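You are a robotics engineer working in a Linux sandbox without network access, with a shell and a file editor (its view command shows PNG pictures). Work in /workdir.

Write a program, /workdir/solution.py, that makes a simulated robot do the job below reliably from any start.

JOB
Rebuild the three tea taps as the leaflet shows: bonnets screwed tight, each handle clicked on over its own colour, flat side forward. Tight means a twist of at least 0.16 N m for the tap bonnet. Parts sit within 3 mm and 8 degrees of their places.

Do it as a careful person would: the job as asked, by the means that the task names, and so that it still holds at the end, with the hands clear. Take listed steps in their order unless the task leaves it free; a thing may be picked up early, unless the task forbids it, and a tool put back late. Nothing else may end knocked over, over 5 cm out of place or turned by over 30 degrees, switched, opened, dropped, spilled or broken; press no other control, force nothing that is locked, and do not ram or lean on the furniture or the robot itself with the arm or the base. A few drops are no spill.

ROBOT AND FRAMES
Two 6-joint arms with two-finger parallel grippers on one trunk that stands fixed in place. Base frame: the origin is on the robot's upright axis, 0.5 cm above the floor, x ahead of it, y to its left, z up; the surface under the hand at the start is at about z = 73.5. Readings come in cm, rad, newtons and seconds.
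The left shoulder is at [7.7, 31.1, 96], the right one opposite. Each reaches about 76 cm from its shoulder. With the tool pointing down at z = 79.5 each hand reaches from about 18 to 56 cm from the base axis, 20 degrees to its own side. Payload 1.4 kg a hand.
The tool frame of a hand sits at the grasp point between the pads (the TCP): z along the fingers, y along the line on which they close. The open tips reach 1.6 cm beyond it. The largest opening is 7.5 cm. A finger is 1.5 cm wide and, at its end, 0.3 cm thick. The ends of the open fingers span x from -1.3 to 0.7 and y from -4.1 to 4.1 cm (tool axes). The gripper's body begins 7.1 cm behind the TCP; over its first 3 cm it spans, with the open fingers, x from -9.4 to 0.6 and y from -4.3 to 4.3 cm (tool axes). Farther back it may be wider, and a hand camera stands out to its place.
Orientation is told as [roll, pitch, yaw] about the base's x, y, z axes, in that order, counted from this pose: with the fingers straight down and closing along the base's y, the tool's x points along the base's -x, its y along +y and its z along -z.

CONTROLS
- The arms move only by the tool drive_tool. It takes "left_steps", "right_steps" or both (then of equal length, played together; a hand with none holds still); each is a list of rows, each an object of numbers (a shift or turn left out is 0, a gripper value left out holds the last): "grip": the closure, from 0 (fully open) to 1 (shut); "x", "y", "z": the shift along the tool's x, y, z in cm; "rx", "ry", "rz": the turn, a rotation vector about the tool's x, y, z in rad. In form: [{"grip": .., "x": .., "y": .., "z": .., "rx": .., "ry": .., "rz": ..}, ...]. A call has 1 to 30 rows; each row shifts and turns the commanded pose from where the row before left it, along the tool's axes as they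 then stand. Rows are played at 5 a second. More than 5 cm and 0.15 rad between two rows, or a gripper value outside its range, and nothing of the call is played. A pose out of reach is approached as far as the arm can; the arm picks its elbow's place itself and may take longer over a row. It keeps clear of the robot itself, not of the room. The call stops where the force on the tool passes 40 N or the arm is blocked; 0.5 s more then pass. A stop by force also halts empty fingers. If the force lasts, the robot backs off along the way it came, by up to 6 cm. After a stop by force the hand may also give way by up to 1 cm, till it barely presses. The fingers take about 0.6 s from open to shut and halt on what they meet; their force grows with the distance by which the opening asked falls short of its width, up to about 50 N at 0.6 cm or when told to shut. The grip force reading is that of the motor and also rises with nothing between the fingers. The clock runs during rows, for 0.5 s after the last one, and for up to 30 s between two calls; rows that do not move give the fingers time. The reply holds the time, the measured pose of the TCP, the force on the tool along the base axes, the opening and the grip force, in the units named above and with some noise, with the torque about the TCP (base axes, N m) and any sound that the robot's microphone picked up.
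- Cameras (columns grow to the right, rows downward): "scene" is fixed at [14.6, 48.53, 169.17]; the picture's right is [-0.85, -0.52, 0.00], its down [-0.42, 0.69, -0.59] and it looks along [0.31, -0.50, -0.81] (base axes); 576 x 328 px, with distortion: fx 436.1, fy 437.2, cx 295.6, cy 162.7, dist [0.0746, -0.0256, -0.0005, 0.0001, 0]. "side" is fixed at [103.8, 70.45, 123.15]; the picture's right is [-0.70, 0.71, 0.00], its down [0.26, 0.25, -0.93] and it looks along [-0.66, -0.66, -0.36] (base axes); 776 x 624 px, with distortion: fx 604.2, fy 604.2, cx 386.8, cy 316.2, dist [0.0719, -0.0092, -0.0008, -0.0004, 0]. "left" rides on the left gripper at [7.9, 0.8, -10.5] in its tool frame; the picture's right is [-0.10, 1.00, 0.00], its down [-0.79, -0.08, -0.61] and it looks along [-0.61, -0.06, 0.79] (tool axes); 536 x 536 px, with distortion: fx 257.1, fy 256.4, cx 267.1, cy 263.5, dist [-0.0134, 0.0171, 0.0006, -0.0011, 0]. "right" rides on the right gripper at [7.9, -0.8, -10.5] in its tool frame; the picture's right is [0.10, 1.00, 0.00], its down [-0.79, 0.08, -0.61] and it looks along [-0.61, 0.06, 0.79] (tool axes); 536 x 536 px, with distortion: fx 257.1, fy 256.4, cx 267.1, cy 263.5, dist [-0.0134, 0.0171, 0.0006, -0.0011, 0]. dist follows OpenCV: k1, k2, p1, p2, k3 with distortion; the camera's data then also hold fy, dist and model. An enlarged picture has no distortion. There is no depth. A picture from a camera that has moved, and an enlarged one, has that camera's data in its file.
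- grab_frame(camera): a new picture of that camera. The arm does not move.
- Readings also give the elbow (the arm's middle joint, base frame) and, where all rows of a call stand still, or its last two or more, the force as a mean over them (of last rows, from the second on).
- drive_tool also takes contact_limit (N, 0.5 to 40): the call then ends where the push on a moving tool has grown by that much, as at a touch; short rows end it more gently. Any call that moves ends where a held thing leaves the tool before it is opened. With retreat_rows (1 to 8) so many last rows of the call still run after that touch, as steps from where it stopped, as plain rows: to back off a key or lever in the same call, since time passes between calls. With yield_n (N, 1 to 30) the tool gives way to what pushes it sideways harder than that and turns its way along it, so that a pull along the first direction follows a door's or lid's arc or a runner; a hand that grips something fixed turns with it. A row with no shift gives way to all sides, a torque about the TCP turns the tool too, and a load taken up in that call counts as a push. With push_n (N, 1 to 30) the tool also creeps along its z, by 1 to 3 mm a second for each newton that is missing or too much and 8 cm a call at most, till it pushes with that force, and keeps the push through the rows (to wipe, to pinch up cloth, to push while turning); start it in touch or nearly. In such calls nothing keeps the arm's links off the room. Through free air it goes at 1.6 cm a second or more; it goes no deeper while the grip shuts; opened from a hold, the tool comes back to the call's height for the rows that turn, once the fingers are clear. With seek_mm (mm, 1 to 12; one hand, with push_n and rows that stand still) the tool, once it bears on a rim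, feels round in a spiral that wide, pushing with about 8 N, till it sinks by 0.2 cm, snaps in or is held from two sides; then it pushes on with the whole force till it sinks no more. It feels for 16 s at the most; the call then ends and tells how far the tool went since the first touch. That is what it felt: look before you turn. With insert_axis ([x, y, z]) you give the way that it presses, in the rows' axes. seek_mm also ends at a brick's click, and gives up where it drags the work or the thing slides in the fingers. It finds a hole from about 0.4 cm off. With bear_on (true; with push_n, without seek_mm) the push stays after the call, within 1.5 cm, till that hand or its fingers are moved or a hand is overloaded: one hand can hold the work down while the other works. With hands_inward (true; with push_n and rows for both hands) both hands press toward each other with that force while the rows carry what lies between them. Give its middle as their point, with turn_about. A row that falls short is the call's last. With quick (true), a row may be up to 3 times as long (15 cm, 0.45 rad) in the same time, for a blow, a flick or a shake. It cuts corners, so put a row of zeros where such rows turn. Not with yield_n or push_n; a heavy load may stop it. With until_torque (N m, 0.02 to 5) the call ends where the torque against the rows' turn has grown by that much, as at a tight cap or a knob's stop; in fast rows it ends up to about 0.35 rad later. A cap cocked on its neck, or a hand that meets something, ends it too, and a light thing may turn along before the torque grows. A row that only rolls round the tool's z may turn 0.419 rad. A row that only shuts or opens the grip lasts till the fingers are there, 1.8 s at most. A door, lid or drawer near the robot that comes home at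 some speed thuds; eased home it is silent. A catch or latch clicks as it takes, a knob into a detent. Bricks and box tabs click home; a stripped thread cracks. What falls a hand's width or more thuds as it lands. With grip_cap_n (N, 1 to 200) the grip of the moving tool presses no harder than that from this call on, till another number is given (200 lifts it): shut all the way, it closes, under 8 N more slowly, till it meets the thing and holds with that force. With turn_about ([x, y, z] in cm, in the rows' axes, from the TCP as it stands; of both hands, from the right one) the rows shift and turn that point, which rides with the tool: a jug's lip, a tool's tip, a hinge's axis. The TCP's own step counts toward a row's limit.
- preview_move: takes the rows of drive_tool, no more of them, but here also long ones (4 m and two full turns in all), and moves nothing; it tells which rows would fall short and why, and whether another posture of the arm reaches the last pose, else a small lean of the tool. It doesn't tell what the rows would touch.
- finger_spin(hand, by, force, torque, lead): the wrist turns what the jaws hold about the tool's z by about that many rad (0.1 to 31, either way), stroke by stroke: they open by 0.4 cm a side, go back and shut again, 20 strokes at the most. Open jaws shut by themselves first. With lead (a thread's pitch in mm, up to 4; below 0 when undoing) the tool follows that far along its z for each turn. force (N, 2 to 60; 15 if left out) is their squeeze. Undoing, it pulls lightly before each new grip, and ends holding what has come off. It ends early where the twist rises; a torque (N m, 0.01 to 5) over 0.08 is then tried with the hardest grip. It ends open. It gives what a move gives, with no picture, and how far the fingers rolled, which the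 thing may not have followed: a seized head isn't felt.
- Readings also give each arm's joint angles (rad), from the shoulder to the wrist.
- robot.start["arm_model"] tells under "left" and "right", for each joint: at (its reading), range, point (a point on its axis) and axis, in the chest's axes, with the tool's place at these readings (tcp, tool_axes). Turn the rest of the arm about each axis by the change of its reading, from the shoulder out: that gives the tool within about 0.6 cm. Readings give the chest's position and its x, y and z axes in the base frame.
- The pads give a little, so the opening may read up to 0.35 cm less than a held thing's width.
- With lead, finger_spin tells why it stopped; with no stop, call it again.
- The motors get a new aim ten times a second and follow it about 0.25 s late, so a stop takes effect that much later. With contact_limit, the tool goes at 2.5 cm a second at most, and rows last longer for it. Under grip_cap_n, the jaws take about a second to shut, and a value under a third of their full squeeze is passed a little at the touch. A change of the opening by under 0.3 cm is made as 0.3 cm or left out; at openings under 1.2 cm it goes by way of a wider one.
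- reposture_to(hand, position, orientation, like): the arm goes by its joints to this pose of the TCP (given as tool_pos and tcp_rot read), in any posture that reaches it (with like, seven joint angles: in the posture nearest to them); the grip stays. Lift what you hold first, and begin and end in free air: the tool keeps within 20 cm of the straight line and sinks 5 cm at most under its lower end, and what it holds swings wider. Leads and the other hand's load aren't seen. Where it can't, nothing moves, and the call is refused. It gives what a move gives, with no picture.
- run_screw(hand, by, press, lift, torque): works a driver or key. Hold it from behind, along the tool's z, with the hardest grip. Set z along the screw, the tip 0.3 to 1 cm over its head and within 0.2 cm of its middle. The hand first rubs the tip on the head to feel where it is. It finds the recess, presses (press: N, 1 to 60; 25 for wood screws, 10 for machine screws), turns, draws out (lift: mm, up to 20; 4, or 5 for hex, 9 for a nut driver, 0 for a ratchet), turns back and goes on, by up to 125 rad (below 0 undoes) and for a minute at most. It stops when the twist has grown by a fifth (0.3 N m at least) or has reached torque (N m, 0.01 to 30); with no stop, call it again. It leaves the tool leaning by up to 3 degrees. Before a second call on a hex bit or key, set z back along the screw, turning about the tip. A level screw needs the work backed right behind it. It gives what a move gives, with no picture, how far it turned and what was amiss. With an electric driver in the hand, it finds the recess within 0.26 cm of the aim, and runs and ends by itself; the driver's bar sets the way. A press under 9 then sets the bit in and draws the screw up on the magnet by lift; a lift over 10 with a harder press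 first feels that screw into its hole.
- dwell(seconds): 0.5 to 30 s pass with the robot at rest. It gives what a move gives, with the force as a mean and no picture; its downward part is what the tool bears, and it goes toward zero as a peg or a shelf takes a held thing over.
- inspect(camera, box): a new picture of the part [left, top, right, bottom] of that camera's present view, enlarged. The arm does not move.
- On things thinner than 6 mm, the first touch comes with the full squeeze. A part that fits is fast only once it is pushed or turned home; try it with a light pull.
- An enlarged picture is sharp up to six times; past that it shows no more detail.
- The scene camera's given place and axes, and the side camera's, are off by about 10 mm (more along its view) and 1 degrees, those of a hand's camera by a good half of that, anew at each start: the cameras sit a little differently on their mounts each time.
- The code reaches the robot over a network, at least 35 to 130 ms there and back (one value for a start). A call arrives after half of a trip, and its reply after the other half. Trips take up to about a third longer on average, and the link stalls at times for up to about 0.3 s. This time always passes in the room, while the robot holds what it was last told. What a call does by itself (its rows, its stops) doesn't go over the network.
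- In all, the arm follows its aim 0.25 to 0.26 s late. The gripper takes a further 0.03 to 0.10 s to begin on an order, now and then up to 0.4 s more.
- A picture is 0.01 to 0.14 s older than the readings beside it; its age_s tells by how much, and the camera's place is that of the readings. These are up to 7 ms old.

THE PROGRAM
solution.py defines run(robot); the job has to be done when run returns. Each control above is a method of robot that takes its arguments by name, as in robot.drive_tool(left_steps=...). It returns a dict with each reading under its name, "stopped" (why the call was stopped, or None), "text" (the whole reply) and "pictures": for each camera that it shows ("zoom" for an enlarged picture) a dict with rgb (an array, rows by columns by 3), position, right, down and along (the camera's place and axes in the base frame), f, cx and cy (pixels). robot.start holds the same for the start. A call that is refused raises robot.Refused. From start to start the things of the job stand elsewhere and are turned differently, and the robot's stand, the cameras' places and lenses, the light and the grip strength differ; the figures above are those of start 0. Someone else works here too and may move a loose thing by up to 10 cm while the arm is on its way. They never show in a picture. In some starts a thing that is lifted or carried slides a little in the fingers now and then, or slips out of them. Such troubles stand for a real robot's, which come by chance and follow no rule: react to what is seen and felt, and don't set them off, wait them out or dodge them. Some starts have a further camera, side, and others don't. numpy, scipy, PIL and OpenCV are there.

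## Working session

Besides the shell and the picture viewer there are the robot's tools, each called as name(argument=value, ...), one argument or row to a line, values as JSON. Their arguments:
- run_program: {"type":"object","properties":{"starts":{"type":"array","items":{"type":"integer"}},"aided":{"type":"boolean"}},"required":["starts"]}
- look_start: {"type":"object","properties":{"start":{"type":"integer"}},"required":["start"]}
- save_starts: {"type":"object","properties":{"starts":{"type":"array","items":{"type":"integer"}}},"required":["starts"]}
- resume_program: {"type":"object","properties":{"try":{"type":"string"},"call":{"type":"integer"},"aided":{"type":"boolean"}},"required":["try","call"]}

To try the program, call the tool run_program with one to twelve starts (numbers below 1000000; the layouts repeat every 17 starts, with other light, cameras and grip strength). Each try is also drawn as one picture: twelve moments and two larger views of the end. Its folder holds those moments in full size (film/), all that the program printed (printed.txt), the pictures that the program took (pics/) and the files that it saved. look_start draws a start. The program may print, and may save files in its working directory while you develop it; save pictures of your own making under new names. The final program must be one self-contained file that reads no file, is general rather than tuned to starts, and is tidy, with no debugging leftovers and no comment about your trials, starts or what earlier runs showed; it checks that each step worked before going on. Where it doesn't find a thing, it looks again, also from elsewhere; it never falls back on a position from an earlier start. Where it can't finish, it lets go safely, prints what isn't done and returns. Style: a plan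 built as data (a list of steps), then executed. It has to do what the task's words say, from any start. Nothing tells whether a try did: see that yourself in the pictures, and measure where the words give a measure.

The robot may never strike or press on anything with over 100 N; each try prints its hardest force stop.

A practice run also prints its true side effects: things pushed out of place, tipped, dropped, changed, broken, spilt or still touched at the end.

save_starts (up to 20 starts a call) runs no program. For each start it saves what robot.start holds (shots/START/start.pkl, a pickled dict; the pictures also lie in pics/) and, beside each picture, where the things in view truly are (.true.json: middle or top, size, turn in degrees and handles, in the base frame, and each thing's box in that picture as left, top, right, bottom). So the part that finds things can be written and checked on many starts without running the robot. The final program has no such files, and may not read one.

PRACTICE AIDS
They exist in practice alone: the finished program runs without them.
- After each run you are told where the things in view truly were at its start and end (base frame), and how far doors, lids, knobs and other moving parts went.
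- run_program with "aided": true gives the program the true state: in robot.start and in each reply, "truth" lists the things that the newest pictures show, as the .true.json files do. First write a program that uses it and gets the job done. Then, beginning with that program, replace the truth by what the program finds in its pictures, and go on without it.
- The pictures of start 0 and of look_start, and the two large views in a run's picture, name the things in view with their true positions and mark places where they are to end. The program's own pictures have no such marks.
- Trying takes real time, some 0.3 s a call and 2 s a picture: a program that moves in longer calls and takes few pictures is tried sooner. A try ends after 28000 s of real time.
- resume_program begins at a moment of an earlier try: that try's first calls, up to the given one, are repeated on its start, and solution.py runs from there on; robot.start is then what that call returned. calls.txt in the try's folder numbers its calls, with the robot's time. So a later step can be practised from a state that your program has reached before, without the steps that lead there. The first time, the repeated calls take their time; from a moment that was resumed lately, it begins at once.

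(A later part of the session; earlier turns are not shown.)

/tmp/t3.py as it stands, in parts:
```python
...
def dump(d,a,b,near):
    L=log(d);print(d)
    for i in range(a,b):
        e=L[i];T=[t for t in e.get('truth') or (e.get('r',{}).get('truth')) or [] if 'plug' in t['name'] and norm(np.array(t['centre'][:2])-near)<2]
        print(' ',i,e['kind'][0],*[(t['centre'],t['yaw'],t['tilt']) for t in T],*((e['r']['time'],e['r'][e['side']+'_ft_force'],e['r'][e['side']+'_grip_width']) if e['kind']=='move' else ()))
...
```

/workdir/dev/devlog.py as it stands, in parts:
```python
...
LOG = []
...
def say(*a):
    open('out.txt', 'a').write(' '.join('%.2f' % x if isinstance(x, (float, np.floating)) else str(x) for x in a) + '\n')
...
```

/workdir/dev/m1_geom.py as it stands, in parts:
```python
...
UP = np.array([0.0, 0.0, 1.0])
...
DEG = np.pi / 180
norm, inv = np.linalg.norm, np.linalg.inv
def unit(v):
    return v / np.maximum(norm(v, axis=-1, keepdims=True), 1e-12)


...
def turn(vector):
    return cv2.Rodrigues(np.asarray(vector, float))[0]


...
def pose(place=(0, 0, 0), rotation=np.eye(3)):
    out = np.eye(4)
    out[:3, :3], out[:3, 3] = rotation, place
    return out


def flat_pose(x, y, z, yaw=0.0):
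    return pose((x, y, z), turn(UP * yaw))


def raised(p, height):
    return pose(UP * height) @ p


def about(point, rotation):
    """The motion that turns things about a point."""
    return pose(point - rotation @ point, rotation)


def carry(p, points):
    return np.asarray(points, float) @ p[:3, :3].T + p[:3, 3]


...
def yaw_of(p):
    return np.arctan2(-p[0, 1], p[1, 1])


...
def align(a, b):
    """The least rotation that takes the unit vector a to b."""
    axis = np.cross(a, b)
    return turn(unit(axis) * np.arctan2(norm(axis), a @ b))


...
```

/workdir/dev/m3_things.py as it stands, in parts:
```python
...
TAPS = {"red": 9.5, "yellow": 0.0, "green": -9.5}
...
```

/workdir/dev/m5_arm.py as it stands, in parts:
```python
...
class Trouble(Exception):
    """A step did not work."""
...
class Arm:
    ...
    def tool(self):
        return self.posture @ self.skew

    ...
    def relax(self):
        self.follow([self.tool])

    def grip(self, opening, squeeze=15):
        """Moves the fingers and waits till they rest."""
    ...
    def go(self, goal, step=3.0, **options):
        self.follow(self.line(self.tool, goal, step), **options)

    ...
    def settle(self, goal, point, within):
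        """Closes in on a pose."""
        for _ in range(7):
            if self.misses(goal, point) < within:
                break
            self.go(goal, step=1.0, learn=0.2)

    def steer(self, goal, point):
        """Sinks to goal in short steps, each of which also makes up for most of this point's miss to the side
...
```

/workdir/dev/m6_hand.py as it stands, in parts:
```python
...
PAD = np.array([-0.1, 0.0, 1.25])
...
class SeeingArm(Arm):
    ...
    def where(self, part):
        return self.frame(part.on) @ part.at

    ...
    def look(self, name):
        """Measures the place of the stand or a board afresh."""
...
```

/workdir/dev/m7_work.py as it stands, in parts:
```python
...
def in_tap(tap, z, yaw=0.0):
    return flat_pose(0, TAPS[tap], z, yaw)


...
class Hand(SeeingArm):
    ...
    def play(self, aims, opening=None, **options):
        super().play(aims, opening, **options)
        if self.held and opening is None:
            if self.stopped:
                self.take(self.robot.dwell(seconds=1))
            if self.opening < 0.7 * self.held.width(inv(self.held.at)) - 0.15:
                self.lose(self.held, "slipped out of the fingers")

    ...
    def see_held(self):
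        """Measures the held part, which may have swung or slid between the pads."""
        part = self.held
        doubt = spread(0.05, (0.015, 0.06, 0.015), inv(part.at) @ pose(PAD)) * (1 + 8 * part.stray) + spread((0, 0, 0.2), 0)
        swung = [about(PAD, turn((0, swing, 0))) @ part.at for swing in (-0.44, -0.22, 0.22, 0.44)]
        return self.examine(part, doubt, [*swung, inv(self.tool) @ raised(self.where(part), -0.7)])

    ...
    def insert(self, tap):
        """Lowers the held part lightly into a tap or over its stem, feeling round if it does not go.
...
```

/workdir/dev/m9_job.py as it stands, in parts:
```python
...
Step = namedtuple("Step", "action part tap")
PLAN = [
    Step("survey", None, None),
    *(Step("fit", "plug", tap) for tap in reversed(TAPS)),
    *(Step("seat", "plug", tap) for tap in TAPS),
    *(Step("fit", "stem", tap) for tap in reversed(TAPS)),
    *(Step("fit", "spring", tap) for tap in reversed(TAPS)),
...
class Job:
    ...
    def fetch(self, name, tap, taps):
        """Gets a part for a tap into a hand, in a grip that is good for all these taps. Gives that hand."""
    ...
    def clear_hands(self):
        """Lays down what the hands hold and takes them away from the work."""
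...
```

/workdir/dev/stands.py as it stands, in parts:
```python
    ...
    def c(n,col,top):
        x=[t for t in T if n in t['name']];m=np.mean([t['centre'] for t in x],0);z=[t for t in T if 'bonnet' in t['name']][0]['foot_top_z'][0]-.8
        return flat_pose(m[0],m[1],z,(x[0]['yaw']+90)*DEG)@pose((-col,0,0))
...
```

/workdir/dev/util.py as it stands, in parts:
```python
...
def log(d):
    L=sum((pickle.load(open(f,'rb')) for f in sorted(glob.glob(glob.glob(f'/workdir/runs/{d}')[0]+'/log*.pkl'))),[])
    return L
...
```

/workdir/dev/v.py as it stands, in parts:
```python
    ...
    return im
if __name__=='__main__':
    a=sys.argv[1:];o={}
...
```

View /workdir/tmp/a.png

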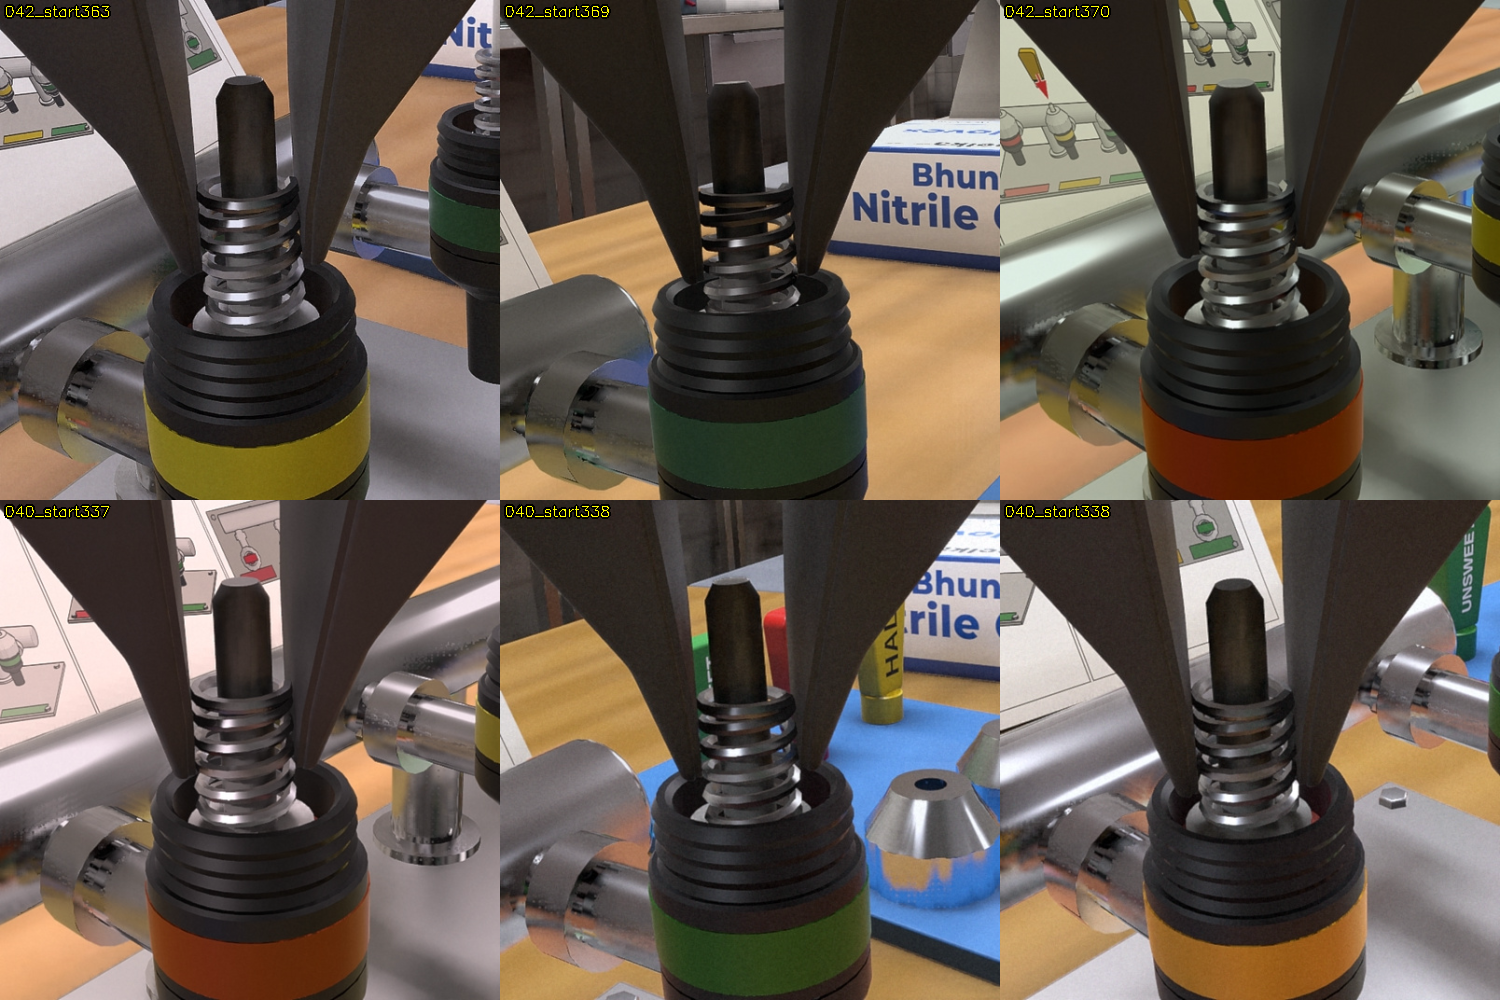

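```bash
cd /workdir; export OMP_NUM_THREADS=1; cat > dev/kick.py <<'EOF'
"""kick.py GLOB..: yaw jumps of stems in taps, by what is going on"""
import sys;sys.path.insert(0,'/workdir/dev')
from v import *
import collections
C=collections.defaultdict(list)
for d in sorted(sum([glob.glob('/workdir/runs/'+g) for g in sys.argv[1:]],[])):
    L=log(d.split('/')[-1])
    TR=lambda k:(L[k].get('truth') or L[k].get('r',{}).get('truth') or [])
    held=None;w=lambda x:abs((x+180)%360-180)
    for i in range(10,len(L)):
        e=L[i]
        if e['kind']=='pic':
            held=next((n for n,on,*_ in e['parts'] if on==e['side']),None);continue
        pad=carry(e['read']@e['skew'],(-.1,0,1.25));op=e['r'][e['side']+'_grip_width']
        def tr(k,n):
            X=[t for t in TR(k) if n in t['name'] and norm((pad-t['centre'])*(1,1,.4))<2.2 and t['centre'][2]>80];return X[0] if X else None
        a,b,s0,s1=tr(i-1,'stem'),tr(i,'stem'),tr(i-1,'spring'),tr(i,'spring')
        if not(a and b and s0 and s1): continue
        if held=='spring' and op<1.55:
            gap=min(s1['centre'][2]-b['centre'][2],s0['centre'][2]-a['centre'][2])+.33
            key=('spring held','gap<.1' if gap<.1 else 'gap<1' if gap<1 else 'gap<3' if gap<3 else 'above','tilted' if max(a['tilt'],b['tilt'])>=2 else 'upright')
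            C[key].append(w(a['yaw']-b['yaw']))
        elif held=='bonnet':
            bo=tr(i,'bonnet');h=bo['centre'][2]-b['centre'][2] if bo else 9
            key=('bonnet held','low' if h<1 else 'mid' if h<2 else 'high','tilted' if max(a['tilt'],b['tilt'])>=2 else 'upright')
            C[key].append(max(w(a['yaw']-b['yaw']),w(s0['yaw']-s1['yaw'])))
for k in sorted(C):
    y=np.array(C[k]);print(k,len(y),'>=3',(y>=3).sum(),'>=8',(y>=8).sum(),'>=20',(y>=20).sum(),'max',y.max())
EOF
python3 dev/kick.py '04[0123]*'
```

```text
('bonnet held', 'high', 'tilted') 1 >=3 0 >=8 0 >=20 0 max 0.0
('bonnet held', 'high', 'upright') 1697 >=3 0 >=8 0 >=20 0 max 0.0
('bonnet held', 'low', 'tilted') 45 >=3 7 >=8 4 >=20 2 max 34.0
('bonnet held', 'low', 'upright') 1018 >=3 3 >=8 2 >=20 1 max 83.0
('bonnet held', 'mid', 'tilted') 1 >=3 1 >=8 1 >=20 0 max 11.0
('bonnet held', 'mid', 'upright') 450 >=3 0 >=8 0 >=20 0 max 0.0
('spring held', 'above', 'tilted') 36 >=3 0 >=8 0 >=20 0 max 0.0
('spring held', 'above', 'upright') 1109 >=3 0 >=8 0 >=20 0 max 1.0
('spring held', 'gap<.1', 'tilted') 61 >=3 10 >=8 1 >=20 1 max 24.0
('spring held', 'gap<.1', 'upright') 400 >=3 14 >=8 2 >=20 0 max 11.0
('spring held', 'gap<1', 'tilted') 308 >=3 10 >=8 1 >=20 0 max 9.0
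('spring held', 'gap<1', 'upright') 933 >=3 1 >=8 0 >=20 0 max 3.0
('spring held', 'gap<3', 'tilted') 304 >=3 4 >=8 1 >=20 0 max 8.0
('spring held', 'gap<3', 'upright') 1123 >=3 0 >=8 0 >=20 0 max 2.0
```

```bash
cd /workdir; cat > dev/x12.py <<'EOF'
# experiment: releases of the spring with random tilt, height and push
BUDGET = 2600
PLAN[:] = [s for s in PLAN if s.part in (None, 'plug', 'stem')] + [Step('cycle', 'spring', None)]
_rng = np.random.default_rng()
def tr(name, spot):
    e = LOG[-1]
    T = [t for t in e.get('truth') or e.get('r', {}).get('truth') or [] if name in t['name'] and norm(spot - t['centre']) < 4]
    return T[0] if T else None
def cycle(self, *_):
    OUT = []
    for k, tap in enumerate(reversed(TAPS)):
      try:
        end = len(LOG) + (BUDGET - 100 - len(LOG)) / (3 - k) * (1.3 if k < 2 else 1)
        hand = self.fetch('spring', tap, [tap]); part = hand.held
        seat = hand.insert(tap)
        for n in range(200):
            theta = _rng.choice([0, 0, 1.5, 3]); way = turn(UP * _rng.uniform(0, 6.28))[0]; mode = _rng.choice(['press', 'touch', 'drop'])
            if n % 4 == 0: hand.look('stand')
            for again in range(6):
                spot = carry(hand.places['stand'], (0, TAPS[tap], 10.36))
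                goal = about(spot, turn(way * theta * DEG)) @ hand.places['stand'] @ seat @ inv(part.at)
                hand.go(raised(goal, 0.8), step=0.3, learn=0.2)
                hand.steer(raised(goal, {'press': 0.03, 'touch': 0.0, 'drop': 0.22}[mode]), carry(part.at, part.middle))
                if mode == 'press':
                    for _ in range(5):
                        if hand.force[2] > 3: break
                        hand.play([raised(hand.aim, -0.15)])
                hand.see_held()
                a, b = tr('stem', spot), tr('spring', spot)
                if a and b and a['tilt'] < 2 and b['centre'][2] < a['centre'][2] + .05: break
            else: raise Trouble('no good pose')
            at = inv(hand.places['stand']) @ hand.where(part)
            r = dict(tap=tap, n=n, call=len(LOG), theta=theta, way=way, mode=str(mode), stem=a, spring=b, at=at, tool=inv(hand.places['stand']) @ hand.tool, force=hand.force, w=hand.opening, again=again)
            hand.grip(2.9)
            part.on, part.at, part.tap = 'stand', at, tap
            a, b = tr('stem', spot), tr('spring', spot)
            ok = bool(a and b and a['tilt'] < 12 and b['centre'][2] < a['centre'][2] + .3)
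            r.update(stem2=a, spring2=b, ok=ok); OUT.append(r); _pk.dump(OUT, open('cyc.pkl', 'wb'))
            if not ok or len(LOG) > end: break
            part.at = flat_pose(*at[:2, 3], at[2, 3] + b['centre'][2] - r['spring']['centre'][2], yaw_of(at))
            hand.relax()
            g = carry(hand.where(part), UP * 1.5) - carry(hand.tool, PAD)
            if norm(g) > 0.3 or abs(hand.tool[2, 1]) > 1 * DEG:
                y = hand.tool[:3, 1]
                hand.settle(pose(g) @ about(carry(hand.tool, PAD), align(y, unit(y * (1, 1, 0)))) @ hand.tool, PAD, 0.1)
            hand.grip(0, 18)
            part.on, part.at, part.tap = hand.side, inv(hand.tool) @ hand.where(part), None
            part.at[1, 3] -= carry(part.at, UP * 1.5)[1]
            part.at = about(PAD, align(part.at[:3, 2], unit(part.at[:3, 2] * (1, 0, 1)))) @ part.at
            seat = in_tap(tap, 9.36, yaw_of(inv(hand.places['stand']) @ hand.where(part)))
        hand.go(raised(hand.tool, 5), step=0.5)
      except Trouble as t:
        say('TROUBLE', len(LOG) - 1, t); self.clear_hands()
Job.cycle = cycle
Job.survey = functools.cache(Job.survey)
EOF
python3 dev/build.py x12.py
```

```text
(no output)
```

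run_program(
  starts=[363,369,370,361,362,364,365,366],
  aided=true,
)

```text
start 363: the program ran to its end; ended at 999 s after 994 calls; force stops 0; side effects: none; picture: runs/044_start363/film.png
truly, at the start (base frame, cm): rubber seat plug middle [38.6, 32.7, 75.2], turned -70.0 degrees; white stem middle [44.3, 34.7, 75.9], turned -70.0 degrees; steel spring middle [49.9, 36.7, 75.2], turned -70.0 degrees; rubber seat plug middle [40.4, 27.5, 75.2], turned -70.0 degrees; white stem middle [46.1, 29.5, 75.9], turned -70.0 degrees; steel spring middle [51.7, 31.5, 75.2], turned -70.0 degrees; rubber seat plug middle [42.3, 22.3, 75.2], turned -70.0 degrees; white stem middle [47.9, 24.3, 75.9], turned -70.0 degrees; steel spring middle [53.6, 26.3, 75.2], turned -70.0 degrees; tap bonnet middle [44.8, -21.1, 75.3], turned -93.0 degrees; red tap handle middle [54.0, -27.0, 77.0], turned -93.0 degrees; tap bonnet middle [44.5, -26.6, 75.3], turned -93.0 degrees; yellow tap handle middle [53.8, -32.5, 77.0], turned -93.0 degrees; tap bonnet middle [44.3, -32.1, 75.3], turned -93.0 degrees; green tap handle middle [54.3, -21.5, 77.0], turned -93.0 degrees; blue drain board middle [46.1, 29.5, 73.6], turned -70.0 degrees
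truly, at the end (base frame, cm): rubber seat plug middle [48.1, 9.4, 81.1], turned -106.0 degrees; white stem middle [48.2, 9.3, 83.7], turned -117.0 degrees; steel spring middle [49.9, 36.7, 75.2], turned -70.0 degrees; rubber seat plug middle [48.6, -0.1, 81.0], turned -108.0 degrees; white stem middle [48.6, -0.1, 83.7], turned -118.0 degrees; steel spring middle [31.9, 16.5, 74.0], turned 161.0 degrees; rubber seat plug middle [49.1, -9.6, 81.1], turned -97.0 degrees; white stem middle [41.4, -9.6, 73.8], turned 87.0 degrees; steel spring middle [33.2, 6.6, 74.0], turned 151.0 degrees; tap bonnet middle [44.8, -21.1, 75.3], turned -93.0 degrees; red tap handle middle [54.0, -27.0, 77.0], turned -93.0 degrees; tap bonnet middle [44.5, -26.6, 75.3], turned -93.0 degrees; yellow tap handle middle [53.8, -32.5, 77.0], turned -93.0 degrees; tap bonnet middle [44.3, -32.1, 75.3], turned -93.0 degrees; green tap handle middle [54.3, -21.5, 77.0], turned -93.0 degrees; blue drain board middle [46.1, 29.5, 73.6], turned -70.0 degrees

start 369: the program ran to its end; ended at 873 s after 907 calls; force stops 0; side effects: none; picture: runs/044_start369/film.png
truly, at the start (base frame, cm): rubber seat plug middle [53.2, 30.0, 76.0], turned -73.0 degrees; white stem middle [58.9, 31.8, 76.7], turned -73.0 degrees; steel spring middle [64.7, 33.6, 76.0], turned -73.0 degrees; rubber seat plug middle [54.9, 24.8, 76.0], turned -73.0 degrees; white stem middle [60.6, 26.6, 76.7], turned -73.0 degrees; steel spring middle [66.3, 28.4, 76.0], turned -73.0 degrees; rubber seat plug middle [56.5, 19.5, 76.0], turned -73.0 degrees; white stem middle [62.2, 21.3, 76.7], turned -73.0 degrees; steel spring middle [68.0, 23.1, 76.0], turned -73.0 degrees; tap bonnet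 middle [37.6, -25.7, 76.1], turned -89.0 degrees; red tap handle middle [47.2, -31.1, 77.8], turned -89.0 degrees; tap bonnet middle [37.7, -31.2, 76.1], turned -89.0 degrees; yellow tap handle middle [47.2, -36.6, 77.8], turned -89.0 degrees; tap bonnet middle [37.7, -36.7, 76.1], turned -89.0 degrees; green tap handle middle [47.1, -25.6, 77.8], turned -89.0 degrees; blue peg board middle [42.7, -31.1, 74.7], turned -89.0 degrees
truly, at the end (base frame, cm): rubber seat plug middle [50.5, -2.7, 81.8], turned -126.0 degrees; white stem middle [64.2, -15.4, 74.6], turned -109.0 degrees; steel spring middle [64.3, -15.4, 74.6], turned 60.0 degrees; rubber seat plug middle [50.7, -12.2, 81.9], turned -119.0 degrees; white stem middle [43.7, -3.2, 74.6], turned 62.0 degrees; steel spring middle [43.7, -5.1, 74.8], turned -166.0 degrees; rubber seat plug middle [50.3, 6.7, 81.8], turned -74.0 degrees; white stem middle [43.5, 0.9, 74.6], turned 75.0 degrees; steel spring middle [74.7, -22.3, 74.6], turned -42.0 degrees; tap bonnet middle [37.6, -25.7, 76.1], turned -89.0 degrees; red tap handle middle [47.2, -31.1, 77.8], turned -89.0 degrees; tap bonnet middle [37.7, -31.2, 76.1], turned -89.0 degrees; yellow tap handle middle [47.2, -36.6, 77.8], turned -89.0 degrees; tap bonnet middle [37.7, -36.7, 76.1], turned -89.0 degrees; green tap handle middle [47.1, -25.6, 77.8], turned -89.0 degrees; blue peg board middle [42.7, -31.1, 74.7], turned -89.0 degrees

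start 370: the program ran to its end; ended at 1125 s after 1180 calls; force stops 0; side effects: none; picture: runs/044_start370/film.png
truly, at the start (base frame, cm): rubber seat plug middle [47.9, 24.7, 75.8], turned -61.0 degrees; white stem middle [53.2, 27.6, 76.4], turned -61.0 degrees; steel spring middle [58.4, 30.5, 75.8], turned -61.0 degrees; rubber seat plug middle [50.6, 19.9, 75.8], turned -61.0 degrees; white stem middle [55.9, 22.8, 76.4], turned -61.0 degrees; steel spring middle [61.1, 25.7, 75.8], turned -61.0 degrees; rubber seat plug middle [53.3, 15.1, 75.8], turned -61.0 degrees; white stem middle [58.5, 18.0, 76.4], turned -61.0 degrees; steel spring middle [63.8, 20.9, 75.8], turned -61.0 degrees; tap bonnet middle [52.0, -22.4, 75.9], turned -89.0 degrees; red tap handle middle [61.7, -27.7, 77.6], turned -89.0 degrees; tap bonnet middle [52.2, -27.9, 75.9], turned -89.0 degrees; yellow tap handle middle [61.8, -33.2, 77.6], turned -89.0 degrees; tap bonnet middle [52.3, -33.4, 75.9], turned -89.0 degrees; green tap handle middle [61.5, -22.2, 77.6], turned -89.0 degrees; kitchen roll middle [62.4, 45.3, 85.1], turned -91.0 degrees
truly, at the end (base frame, cm): rubber seat plug middle [52.1, 5.0, 81.6], turned -83.0 degrees; white stem middle [51.9, -4.6, 84.2], turned -92.0 degrees; steel spring middle [32.7, 16.1, 74.3], turned -91.0 degrees; rubber seat plug middle [51.9, -4.5, 81.6], turned -81.0 degrees; white stem middle [43.1, 13.7, 74.3], turned 49.0 degrees; steel spring middle [33.4, 5.8, 74.6], turned -168.0 degrees; rubber seat plug middle [51.8, -14.0, 81.6], turned -91.0 degrees; white stem middle [51.8, -14.1, 84.2], turned -110.0 degrees; steel spring middle [50.5, 10.9, 74.5], turned -147.0 degrees; tap bonnet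 middle [52.0, -22.4, 75.9], turned -89.0 degrees; red tap handle middle [61.7, -27.7, 77.6], turned -89.0 degrees; tap bonnet middle [52.2, -27.9, 75.9], turned -89.0 degrees; yellow tap handle middle [61.8, -33.2, 77.6], turned -89.0 degrees; tap bonnet middle [52.3, -33.4, 75.9], turned -89.0 degrees; green tap handle middle [61.5, -22.2, 77.6], turned -89.0 degrees; kitchen roll middle [62.4, 45.3, 85.1], turned -91.0 degrees

start 361: the program ran to its end; ended at 1674 s after 1670 calls; force stops 0; side effects: none; picture: runs/044_start361/film.png
truly, at the start (base frame, cm): rubber seat plug middle [44.4, 37.3, 76.6], turned -79.0 degrees; white stem middle [50.3, 38.4, 77.3], turned -79.0 degrees; steel spring middle [56.2, 39.6, 76.6], turned -79.0 degrees; rubber seat plug middle [45.5, 31.9, 76.6], turned -79.0 degrees; white stem middle [51.3, 33.0, 77.3], turned -79.0 degrees; steel spring middle [57.2, 34.2, 76.6], turned -79.0 degrees; rubber seat plug middle [46.5, 26.5, 76.6], turned -79.0 degrees; white stem middle [52.4, 27.6, 77.3], turned -79.0 degrees; steel spring middle [58.3, 28.8, 76.6], turned -79.0 degrees; tap bonnet middle [43.3, -18.2, 76.7], turned -71.0 degrees; red tap handle middle [54.0, -20.3, 78.4], turned -71.0 degrees; tap bonnet middle [45.1, -23.4, 76.7], turned -71.0 degrees; yellow tap handle middle [55.9, -25.5, 78.4], turned -71.0 degrees; tap bonnet middle [46.9, -28.6, 76.7], turned -71.0 degrees; green tap handle middle [52.2, -15.1, 78.4], turned -71.0 degrees; kitchen roll middle [54.7, 55.2, 85.9], turned -83.0 degrees
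truly, at the end (base frame, cm): rubber seat plug middle [49.9, 13.9, 82.4], turned -123.0 degrees; white stem middle [35.7, 21.0, 75.2], turned -108.0 degrees; steel spring middle [50.3, 6.9, 75.7], turned -18.0 degrees; rubber seat plug middle [51.0, 4.5, 82.5], turned -122.0 degrees; white stem middle [43.0, 9.6, 75.2], turned -91.0 degrees; steel spring middle [25.7, 16.4, 75.4], turned 109.0 degrees; rubber seat plug middle [52.0, -5.0, 82.4], turned -108.0 degrees; white stem middle [52.1, -5.0, 85.1], turned -133.0 degrees; steel spring middle [38.2, 34.7, 75.2], turned 69.0 degrees; tap bonnet middle [43.3, -18.2, 76.7], turned -71.0 degrees; red tap handle middle [54.0, -20.3, 78.4], turned -71.0 degrees; tap bonnet middle [45.1, -23.4, 76.7], turned -71.0 degrees; yellow tap handle middle [55.9, -25.5, 78.4], turned -71.0 degrees; tap bonnet middle [46.9, -28.6, 76.7], turned -71.0 degrees; green tap handle middle [52.2, -15.1, 78.4], turned -71.0 degrees; blue drain board middle [51.3, 33.0, 75.0], turned -79.0 degrees

start 362: the program ran to its end; ended at 1636 s after 1264 calls; force stops 1, the hardest at 40 N; side effects: none; picture: runs/044_start362/film.png
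truly, at the start (base frame, cm): rubber seat plug middle [47.6, 31.9, 75.2], turned -85.0 degrees; white stem middle [53.5, 32.4, 75.8], turned -85.0 degrees; steel spring middle [59.5, 33.0, 75.2], turned -85.0 degrees; rubber seat plug middle [48.1, 26.4, 75.2], turned -85.0 degrees; white stem middle [54.0, 27.0, 75.8], turned -85.0 degrees; steel spring middle [60.0, 27.5, 75.2], turned -85.0 degrees; rubber seat plug middle [48.6, 20.9, 75.2], turned -85.0 degrees; white stem middle [54.6, 21.5, 75.8], turned -85.0 degrees; steel spring middle [60.5, 22.1, 75.2], turned -85.0 degrees; tap bonnet middle [42.3, -24.4, 75.3], turned -100.0 degrees; red tap handle middle [50.7, -31.4, 77.0], turned -100.0 degrees; tap bonnet middle [41.4, -29.8, 75.3], turned -100.0 degrees; yellow tap handle middle [49.8, -36.8, 77.0], turned -100.0 degrees; tap bonnet middle [40.5, -35.2, 75.3], turned -100.0 degrees; green tap handle middle [51.7, -26.0, 77.0], turned -100.0 degrees; kitchen roll middle [55.3, 48.6, 84.5], turned -87.0 degrees
truly, at the end (base frame, cm): rubber seat plug middle [48.3, 7.6, 81.0], turned -117.0 degrees; white stem middle [48.9, -2.0, 83.6], turned -127.0 degrees; steel spring middle [32.1, 16.2, 74.0], turned -175.0 degrees; rubber seat plug middle [48.8, -1.9, 81.0], turned -116.0 degrees; white stem middle [51.8, -20.6, 73.8], turned 176.0 degrees; steel spring middle [51.8, -21.3, 73.7], turned 180.0 degrees; rubber seat plug middle [49.4, -11.4, 81.1], turned -111.0 degrees; white stem middle [48.2, 7.6, 83.6], turned -105.0 degrees; steel spring middle [48.9, -2.0, 83.3], turned -137.0 degrees; tap bonnet middle [42.3, -24.4, 75.3], turned -100.0 degrees; red tap handle middle [50.7, -31.4, 77.0], turned -100.0 degrees; tap bonnet middle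 [41.4, -29.8, 75.3], turned -100.0 degrees; yellow tap handle middle [49.8, -36.8, 77.0], turned -100.0 degrees; tap bonnet middle [40.5, -35.2, 75.3], turned -100.0 degrees; green tap handle middle [51.7, -26.0, 77.0], turned -100.0 degrees; blue peg board middle [46.3, -30.6, 73.9], turned -100.0 degrees

start 364: the program ran to its end; ended at 1430 s after 1444 calls; force stops 0; side effects: none; picture: runs/044_start364/film.png
truly, at the start (base frame, cm): rubber seat plug middle [34.0, 33.2, 77.2], turned -86.0 degrees; white stem middle [40.0, 33.6, 77.8], turned -86.0 degrees; steel spring middle [45.9, 34.1, 77.2], turned -86.0 degrees; rubber seat plug middle [34.4, 27.7, 77.2], turned -86.0 degrees; white stem middle [40.4, 28.2, 77.8], turned -86.0 degrees; steel spring middle [46.3, 28.6, 77.2], turned -86.0 degrees; rubber seat plug middle [34.8, 22.2, 77.2], turned -86.0 degrees; white stem middle [40.8, 22.7, 77.8], turned -86.0 degrees; steel spring middle [46.7, 23.1, 77.2], turned -86.0 degrees; tap bonnet middle [51.5, -17.7, 77.3], turned -82.0 degrees; red tap handle middle [61.7, -21.8, 79.0], turned -82.0 degrees; tap bonnet middle [52.3, -23.2, 77.3], turned -82.0 degrees; yellow tap handle middle [62.5, -27.3, 79.0], turned -82.0 degrees; tap bonnet middle [53.1, -28.6, 77.3], turned -82.0 degrees; green tap handle middle [60.9, -16.4, 79.0], turned -82.0 degrees; blue drain board middle [40.4, 28.2, 75.6], turned -86.0 degrees
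truly, at the end (base frame, cm): rubber seat plug middle [52.6, 1.5, 83.0], turned 174.0 degrees; white stem middle [51.7, 10.9, 85.6], turned -102.0 degrees; steel spring middle [45.9, 34.1, 77.2], turned -86.0 degrees; rubber seat plug middle [51.7, 11.0, 83.0], turned -116.0 degrees; white stem middle [52.5, 1.6, 85.6], turned -125.0 degrees; steel spring middle [32.4, 6.0, 76.0], turned -149.0 degrees; rubber seat plug middle [53.3, -7.9, 83.0], turned -123.0 degrees; white stem middle [53.0, -7.5, 85.3], turned -12.0 degrees; steel spring middle [53.2, -7.7, 85.4], turned -141.0 degrees; tap bonnet middle [51.5, -17.7, 77.3], turned -82.0 degrees; red tap handle middle [61.7, -21.8, 79.0], turned -82.0 degrees; tap bonnet middle [52.3, -23.2, 77.3], turned -82.0 degrees; yellow tap handle middle [62.5, -27.3, 79.0], turned -82.0 degrees; tap bonnet middle [53.1, -28.6, 77.3], turned -82.0 degrees; green tap handle middle [60.9, -16.4, 79.0], turned -82.0 degrees; blue drain board middle [40.4, 28.2, 75.6], turned -86.0 degrees

start 365: the program ran to its end; ended at 1304 s after 1393 calls; force stops 0; side effects: none; picture: runs/044_start365/film.png
truly, at the start (base frame, cm): rubber seat plug middle [41.1, 36.1, 77.0], turned -106.0 degrees; white stem middle [46.8, 34.4, 77.7], turned -106.0 degrees; steel spring middle [52.6, 32.7, 77.0], turned -106.0 degrees; rubber seat plug middle [39.5, 30.8, 77.0], turned -106.0 degrees; white stem middle [45.3, 29.1, 77.7], turned -106.0 degrees; steel spring middle [51.0, 27.4, 77.0], turned -106.0 degrees; rubber seat plug middle [38.0, 25.5, 77.0], turned -106.0 degrees; white stem middle [43.7, 23.8, 77.7], turned -106.0 degrees; steel spring middle [49.5, 22.1, 77.0], turned -106.0 degrees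; tap bonnet middle [55.1, -19.9, 77.1], turned -79.0 degrees; red tap handle middle [65.5, -23.4, 78.8], turned -79.0 degrees; tap bonnet middle [56.2, -25.3, 77.1], turned -79.0 degrees; yellow tap handle middle [66.6, -28.8, 78.8], turned -79.0 degrees; tap bonnet middle [57.3, -30.7, 77.1], turned -79.0 degrees; green tap handle middle [64.4, -18.0, 78.8], turned -79.0 degrees; blue drain board middle [45.3, 29.1, 75.4], turned -106.0 degrees
truly, at the end (base frame, cm): rubber seat plug middle [48.8, -1.2, 82.9], turned -166.0 degrees; white stem middle [49.4, -10.7, 85.5], turned 170.0 degrees; steel spring middle [38.3, 13.8, 75.6], turned -48.0 degrees; rubber seat plug middle [48.3, 8.3, 82.8], turned -137.0 degrees; white stem middle [48.8, -1.2, 85.5], turned -177.0 degrees; steel spring middle [32.6, 16.6, 75.6], turned -148.0 degrees; rubber seat plug middle [49.4, -10.7, 82.8], turned -135.0 degrees; white stem middle [18.4, 27.9, 75.6], turned -104.0 degrees; steel spring middle [33.0, 7.1, 75.8], turned 157.0 degrees; tap bonnet middle [55.1, -19.9, 77.1], turned -79.0 degrees; red tap handle middle [65.5, -23.4, 78.8], turned -79.0 degrees; tap bonnet middle [56.2, -25.3, 77.1], turned -79.0 degrees; yellow tap handle middle [66.6, -28.8, 78.8], turned -79.0 degrees; tap bonnet middle [57.3, -30.7, 77.1], turned -79.0 degrees; green tap handle middle [64.4, -18.0, 78.8], turned -79.0 degrees; blue drain board middle [45.3, 29.1, 75.4], turned -106.0 degrees

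start 366: the program ran to its end; ended at 1513 s after 1557 calls; force stops 0; side effects: none; picture: runs/044_start366/film.png
truly, at the start (base frame, cm): rubber seat plug middle [39.2, 31.5, 76.5], turned -89.0 degrees; white stem middle [45.2, 31.6, 77.1], turned -89.0 degrees; steel spring middle [51.2, 31.8, 76.5], turned -89.0 degrees; rubber seat plug middle [39.3, 26.0, 76.5], turned -89.0 degrees; white stem middle [45.3, 26.1, 77.1], turned -89.0 degrees; steel spring middle [51.3, 26.3, 76.5], turned -89.0 degrees; rubber seat plug middle [39.4, 20.5, 76.5], turned -89.0 degrees; white stem middle [45.4, 20.6, 77.1], turned -89.0 degrees; steel spring middle [51.4, 20.8, 76.5], turned -89.0 degrees; tap bonnet middle [53.0, -23.0, 76.6], turned -96.0 degrees; red tap handle middle [61.8, -29.5, 78.3], turned -96.0 degrees; tap bonnet middle [52.4, -28.5, 76.6], turned -96.0 degrees; yellow tap handle middle [61.3, -34.9, 78.3], turned -96.0 degrees; tap bonnet middle [51.8, -33.9, 76.6], turned -96.0 degrees; green tap handle middle [62.4, -24.0, 78.3], turned -96.0 degrees; kitchen roll middle [57.8, 49.1, 85.8], turned -88.0 degrees
truly, at the end (base frame, cm): rubber seat plug middle [49.9, 8.2, 82.3], turned -129.0 degrees; white stem middle [50.0, 8.1, 84.9], turned -127.0 degrees; steel spring middle [31.8, 16.1, 75.3], turned -172.0 degrees; rubber seat plug middle [50.2, -1.3, 82.3], turned -88.0 degrees; white stem middle [50.3, -1.4, 84.9], turned -121.0 degrees; steel spring middle [27.8, 23.1, 75.3], turned 170.0 degrees; rubber seat plug middle [50.6, -10.8, 82.3], turned -120.0 degrees; white stem middle [50.7, -10.9, 84.9], turned -86.0 degrees; steel spring middle [33.3, 6.1, 75.3], turned -161.0 degrees; tap bonnet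 middle [53.0, -23.0, 76.6], turned -96.0 degrees; red tap handle middle [61.8, -29.5, 78.3], turned -96.0 degrees; tap bonnet middle [52.4, -28.5, 76.6], turned -96.0 degrees; yellow tap handle middle [61.3, -34.9, 78.3], turned -96.0 degrees; tap bonnet middle [51.8, -33.9, 76.6], turned -96.0 degrees; green tap handle middle [62.4, -24.0, 78.3], turned -96.0 degrees; blue drain board middle [45.3, 26.1, 74.9], turned -89.0 degrees
```

```bash
cd /workdir; export OMP_NUM_THREADS=1; cat > dev/cyc.py <<'EOF'
import sys;sys.path.insert(0,'/workdir/dev')
from v import *
import pickle
R=[]
w=lambda x:abs((x+180)%360-180)
for d in sorted(sum([glob.glob('/workdir/runs/'+g) for g in sys.argv[1:]],[])):
    try: X=pickle.load(open(d+'/cyc.pkl','rb'))
    except: continue
    for r in X:
        r['run']=d[-3:];r['rat']=max(w(r['stem']['yaw']-r['stem2']['yaw']),w(r['spring']['yaw']-r['spring2']['yaw'])) if r['ok'] else 99
        r['ts']=r['spring']['tilt'];r['tt']=r['stem']['tilt'];d3=np.subtract(r['spring']['centre'],r['stem']['centre'])
        r['ecc']=round(norm(d3[:2]),2);r['gap']=round(d3[2]+.3,1);W=turn(UP*yaw_of(r['tool']))
        r['miss']=(carry(r['at'],(0,0,1))-(0,TAPS[r['tap']],10.36))@W;r['lean']=r['at'][:3,2]@W/DEG;r['m']=round(norm(r['miss'][:2])*20)/20
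        R.append(r)
def tab(k,R=R):
    print(k,'  '.join('%s: %d/%d(%d)'%(v,sum(not r['ok'] for r in G),len(G),sum(5<=r['rat']<99 for r in G)) for v in sorted({r[k] for r in R}) for G in [[r for r in R if r[k]==v]]))
if __name__=='__main__':
    for k in('run','theta','mode','ts','tt','ecc','gap','m'): tab(k)
    for r in R:
        if r['rat']>=10: print(r['run'],r['tap'],r['n'],r['mode'],r['theta'],'ts',r['ts'],'tt',r['tt'],'ecc',r['ecc'],'gap',r['gap'],'miss',r['miss'].round(2),'lean',r['lean'][:2].round(1),'fz',r['force'][2],'rat',r['rat'])
EOF
python3 dev/cyc.py '044*'; grep -h TROUBLE runs/044*/out.txt | cut -d' ' -f3- | sort | uniq -c
```

```text
run 361: 2/62(0)  362: 0/10(0)  363: 0/14(0)  364: 1/37(0)  365: 1/38(0)  366: 0/44(0)  369: 3/17(0)  370: 1/21(0)
theta 0.0: 3/129(0)  1.5: 2/51(0)  3.0: 3/63(0)
mode drop: 5/87(0)  press: 3/83(0)  touch: 0/73(0)
ts 0: 1/56(0)  1: 2/87(0)  2: 2/42(0)  3: 2/44(0)  4: 1/14(0)
tt 0: 5/208(0)  1: 3/35(0)
ecc 0.0: 0/47(0)  0.1: 7/136(0)  0.14: 1/54(0)  0.2: 0/4(0)  0.22: 0/2(0)
gap -0.1: 1/26(0)  0.0: 1/127(0)  0.1: 0/32(0)  0.2: 4/28(0)  0.3: 2/30(0)
m 0.0: 0/12(0)  0.05: 1/85(0)  0.1: 3/83(0)  0.15: 2/35(0)  0.2: 2/17(0)  0.25: 0/7(0)  0.3: 0/4(0)
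361 yellow 47 drop 3.0 ts 3 tt 0 ecc 0.1 gap 0.2 miss [0.16 0.03 0.22] lean [-0.3  3.1] fz 0.6 rat 99
361 red 8 press 1.5 ts 1 tt 1 ecc 0.1 gap -0.1 miss [ 0.14  0.16 -0.4 ] lean [ 1.2 -1. ] fz 4.3 rat 99
364 green 9 press 0.0 ts 4 tt 1 ecc 0.1 gap 0.2 miss [ 0.14 -0.06  0.18] lean [-0.3  0.2] fz 1.9 rat 99
365 red 7 drop 3.0 ts 3 tt 0 ecc 0.1 gap 0.3 miss [-0.04  0.04  0.31] lean [-4.3 -0.3] fz -0.3 rat 99
369 green 3 drop 3.0 ts 1 tt 1 ecc 0.14 gap 0.3 miss [-0.07  0.06  0.29] lean [ 1.6 -1.9] fz 0.2 rat 99
369 yellow 11 press 1.5 ts 2 tt 0 ecc 0.1 gap -0.0 miss [ 0.12  0.17 -0.15] lean [-2.1 -1.5] fz 0.9 rat 99
369 red 0 drop 0.0 ts 2 tt 0 ecc 0.1 gap 0.2 miss [-0.1  -0.07  0.21] lean [ 0.3 -0. ] fz 0.2 rat 99
370 red 5 drop 0.0 ts 0 tt 0 ecc 0.1 gap 0.2 miss [0.06 0.05 0.15] lean [0.1 0.2] fz 0.8 rat 99
     12 no good pose
      2 the spring is not where it was
      2 the spring slipped out of the fingers
```

```bash
cd /workdir; export OMP_NUM_THREADS=1; cat > tmp/t2.py <<'EOF'
import sys;sys.argv=['x','044*'];sys.path.insert(0,'/workdir/dev')
from cyc import *
for m in('touch','press','drop'):
    G=[r for r in R if r['mode']==m and r['ok']]
    drop=np.array([r['spring']['centre'][2]-r['spring2']['centre'][2] for r in G]);M=np.array([r['miss'] for r in G])
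    print(m,len(G),'drop',np.unique(drop.round(1),return_counts=True),'mean %.3f'%drop.mean(),'miss',M.mean(0),M.std(0),'fz',np.percentile([r['force'][2] for r in G],[10,50,90]),'again',np.mean([r['again']>0 for r in G]))
G=[r for r in R if r['ok']]
dr=lambda r:np.mean([r['spring']['centre'][2]-r['spring2']['centre'][2],np.mean(np.subtract(r['spring']['foot_top_z'],r['spring2']['foot_top_z']))])
for lo,hi in zip([-9,-.3,-.2,-.15,-.1,-.05,0,.05,.1,.2],[-.3,-.2,-.15,-.1,-.05,0,.05,.1,.2,9]):
    H=[dr(r) for r in G if lo<=r['miss'][2]<hi];print('z',lo,hi,len(H),np.mean(H).round(3),np.max(H).round(2))
for lo,hi in zip([-9,0,.5,1,1.5,2,3],[0,.5,1,1.5,2,3,99]):
    H=[dr(r) for r in G if lo<=r['force'][2]<hi];print('f',lo,hi,len(H),np.mean(H).round(3),np.max(H).round(2))
EOF
python3 tmp/t2.py; cat > tmp/t3.py <<'EOF'
import sys;sys.argv=['x','044*366'];sys.path.insert(0,'/workdir/dev')
from cyc import *
L=log('044*366')
for r in [r for r in R if r['mode']=='press'][:5]:
    print('--')
    for e in L[r['call']-9:r['call']-1]:
        if e['kind']!='move': continue
        t=e['read']@e['skew'];T={n:min((x for x in e['r']['truth'] if n in x['name']),key=lambda x:norm(x['centre']-t[:3,3])) for n in('stem','spring')}
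        z=L[r['call']-2];W=turn(UP*yaw_of(t))
        print(((t-z['read']@z['skew'])[:3,3]@W).round(2),'lead',((e['aim']-e['read'])[:3,3]@W).round(2),'f',(e['r']['left_ft_force']@W).round(1),'gap %.1f'%(T['spring']['centre'][2]-T['stem']['centre'][2]+.3),T['stem']['tilt'])
EOF
python3 tmp/t3.py
```

```text
touch 73 drop (array([-0.1,  0. ,  0.1,  0.2,  0.3,  0.4]), array([ 1, 41, 14,  8,  4,  5])) mean 0.084 miss [ 0.01  -0.002  0.036] [0.085 0.042 0.115] fz [-0.5   0.5   1.96] again 0.1643835616438356
press 80 drop (array([-0.1,  0. ,  0.1,  0.3]), array([ 2, 64, 13,  1])) mean 0.018 miss [ 0.093  0.011 -0.092] [0.078 0.049 0.113] fz [1.  3.1 3.9] again 0.1375
drop 82 drop (array([-0.1,  0. ,  0.1,  0.2,  0.3,  0.4]), array([ 1, 14, 16, 19, 18, 14])) mean 0.199 miss [-0.021  0.007  0.169] [0.093 0.049 0.12 ] fz [-0.6   0.3   0.99] again 0.21951219512195122
z -9 -0.3 3 0.017 0.03
z -0.3 -0.2 10 0.02 0.1
z -0.2 -0.15 8 0.006 0.08
z -0.15 -0.1 17 0.028 0.1
z -0.1 -0.05 32 0.018 0.1
z -0.05 0 33 0.018 0.18
z 0 0.05 29 0.023 0.28
z 0.05 0.1 23 0.059 0.3
z 0.1 0.2 36 0.187 0.43
z 0.2 9 44 0.297 0.43
f -9 0 48 0.165 0.4
f 0 0.5 44 0.157 0.43
f 0.5 1 44 0.148 0.43
f 1 1.5 18 0.101 0.4
f 1.5 2 13 0.008 0.1
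f 2 3 17 0.01 0.08
f 3 99 51 0.007 0.08
--
[-0.04 -0.03  0.85] lead [-0.04  0.19 -0.66] f [-2.3 -0.8  0.5] gap 0.8 1
[-0.03 -0.03  0.85] lead [-0.04  0.23 -0.9 ] f [ 0.4 -0.2  0. ] gap 0.8 1
[ 0.07 -0.01  0.83] lead [-0.14  0.26 -1.14] f [-0.9 -0.8  0.5] gap 0.7 5
[ 0.02 -0.02  0.51] lead [-0.16  0.3  -1.07] f [-0.6 -1.1  0.8] gap 0.4 5
[-0.08 -0.03  0.1 ] lead [-0.09  0.34 -0.91] f [ 0.  -0.1  0.2] gap -0.0 0
[-0.05 -0.03  0.01] lead [-0.09  0.39 -0.9 ] f [-1.1  0.2 -0.1] gap -0.0 0
[-0.01 -0.02  0.01] lead [-0.12  0.38 -1.05] f [-1.4 -0.8  1.3] gap -0.0 0
[0. 0. 0.] lead [-0.13  0.37 -1.19] f [-0.7 -0.3  3.5] gap -0.0 0
--
[0.   0.02 0.7 ] lead [0.27 0.28 0.4 ] f [-1.3  0.1  0. ] gap 0.6 0
[0.09 0.02 0.62] lead [0.11 0.26 0.24] f [ 2.3 -0.7  0.1] gap 0.5 6
[0.01 0.02 0.05] lead [0.05 0.25 0.56] f [2.4 0.8 1.2] gap -0.0 0
[-0.    0.01  0.05] lead [0.07 0.26 0.41] f [2.6 0.5 1.6] gap -0.0 1
[-0.    0.01  0.01] lead [0.07 0.26 0.3 ] f [1.1 0.1 0.6] gap -0.0 1
[0.01 0.   0.05] lead [0.07 0.27 0.11] f [2.8 0.9 1.7] gap -0.0 1
[-0.   -0.    0.01] lead [ 0.08  0.28 -0.  ] f [1.2 0.6 2.4] gap -0.0 1
[0. 0. 0.] lead [ 0.08  0.28 -0.14] f [ 0.1 -0.2  1.7] gap -0.0 1
--
[-0.01 -0.05  0.33] lead [0.21 0.22 0.76] f [ 1.6 -0.1  0.4] gap 0.2 1
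[-0.02 -0.06  0.12] lead [0.2  0.27 0.73] f [3.3 0.  1.2] gap -0.0 0
[-0.02 -0.03  0.07] lead [0.2  0.29 0.55] f [ 2.1 -0.3  0.5] gap -0.0 0
[-0.01 -0.01  0.05] lead [0.17 0.3  0.39] f [1.6 0.3 3. ] gap -0.0 0
[-0.02 -0.02  0.05] lead [0.17 0.33 0.24] f [2.2 0.4 2.3] gap -0.0 0
[-0.02  0.    0.06] lead [0.17 0.33 0.07] f [3.7 0.3 1.7] gap -0.0 0
[-0.02  0.    0.03] lead [ 0.17  0.32 -0.06] f [0.5 0.4 2.7] gap -0.0 0
[0. 0. 0.] lead [ 0.14  0.32 -0.19] f [ 0.3 -0.9  3.9] gap -0.0 0
--
[ 0.   -0.02  0.07] lead [-0.06  0.31  0.5 ] f [ 2.9 -0.1 -0.2] gap -0.0 0
[-0.01  0.01  0.03] lead [-0.12  0.31  0.44] f [2.  0.8 1.1] gap -0.0 0
[-0.04  0.    0.  ] lead [-0.17  0.33  0.4 ] f [-1.9  0.1  0.9] gap -0.0 0
[-0.04  0.01  0.02] lead [-0.17  0.32  0.23] f [1.6 0.5 1.5] gap -0.0 0
[-0.03  0.01  0.04] lead [-0.17  0.31  0.06] f [ 1.9 -0.2  1.5] gap -0.0 0
[-0.03  0.01  0.  ] lead [-0.18  0.31 -0.04] f [1.1 0.2 2.3] gap -0.0 0
[-0.03  0.01 -0.01] lead [-0.18  0.3  -0.18] f [ 1.5 -1.2  2.6] gap -0.0 0
[0. 0. 0.] lead [-0.2   0.31 -0.34] f [ 1.4 -0.9  2.5] gap -0.0 0
--
[-0.07  0.05  0.74] lead [ 0.13 -0.38  0.23] f [ 3.   0.2 -0.1] gap 0.7 0
[-0.04  0.06  0.66] lead [ 0.11 -0.42  0.06] f [1.5 0.4 0.5] gap 0.6 0
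[-0.01  0.05  0.45] lead [ 0.06 -0.45  0.02] f [1.3 0.1 0.2] gap 0.4 0
[-0.13  0.02  0.02] lead [ 0.13 -0.46  0.19] f [ 1.1  0.1 -0.6] gap -0.0 0
[-0.07  0.03 -0.  ] lead [ 0.06 -0.48  0.07] f [1.7 0.4 0.7] gap -0.0 0
[-0.01  0.01  0.03] lead [-0.   -0.46 -0.11] f [1.3 0.9 1.8] gap -0.0 0
[-0.01 -0.    0.01] lead [-0.   -0.45 -0.24] f [0.9 0.5 2. ] gap -0.0 0
[0. 0. 0.] lead [-0.02 -0.46 -0.38] f [ 0.7 -0.2  3.9] gap -0.0 0
```

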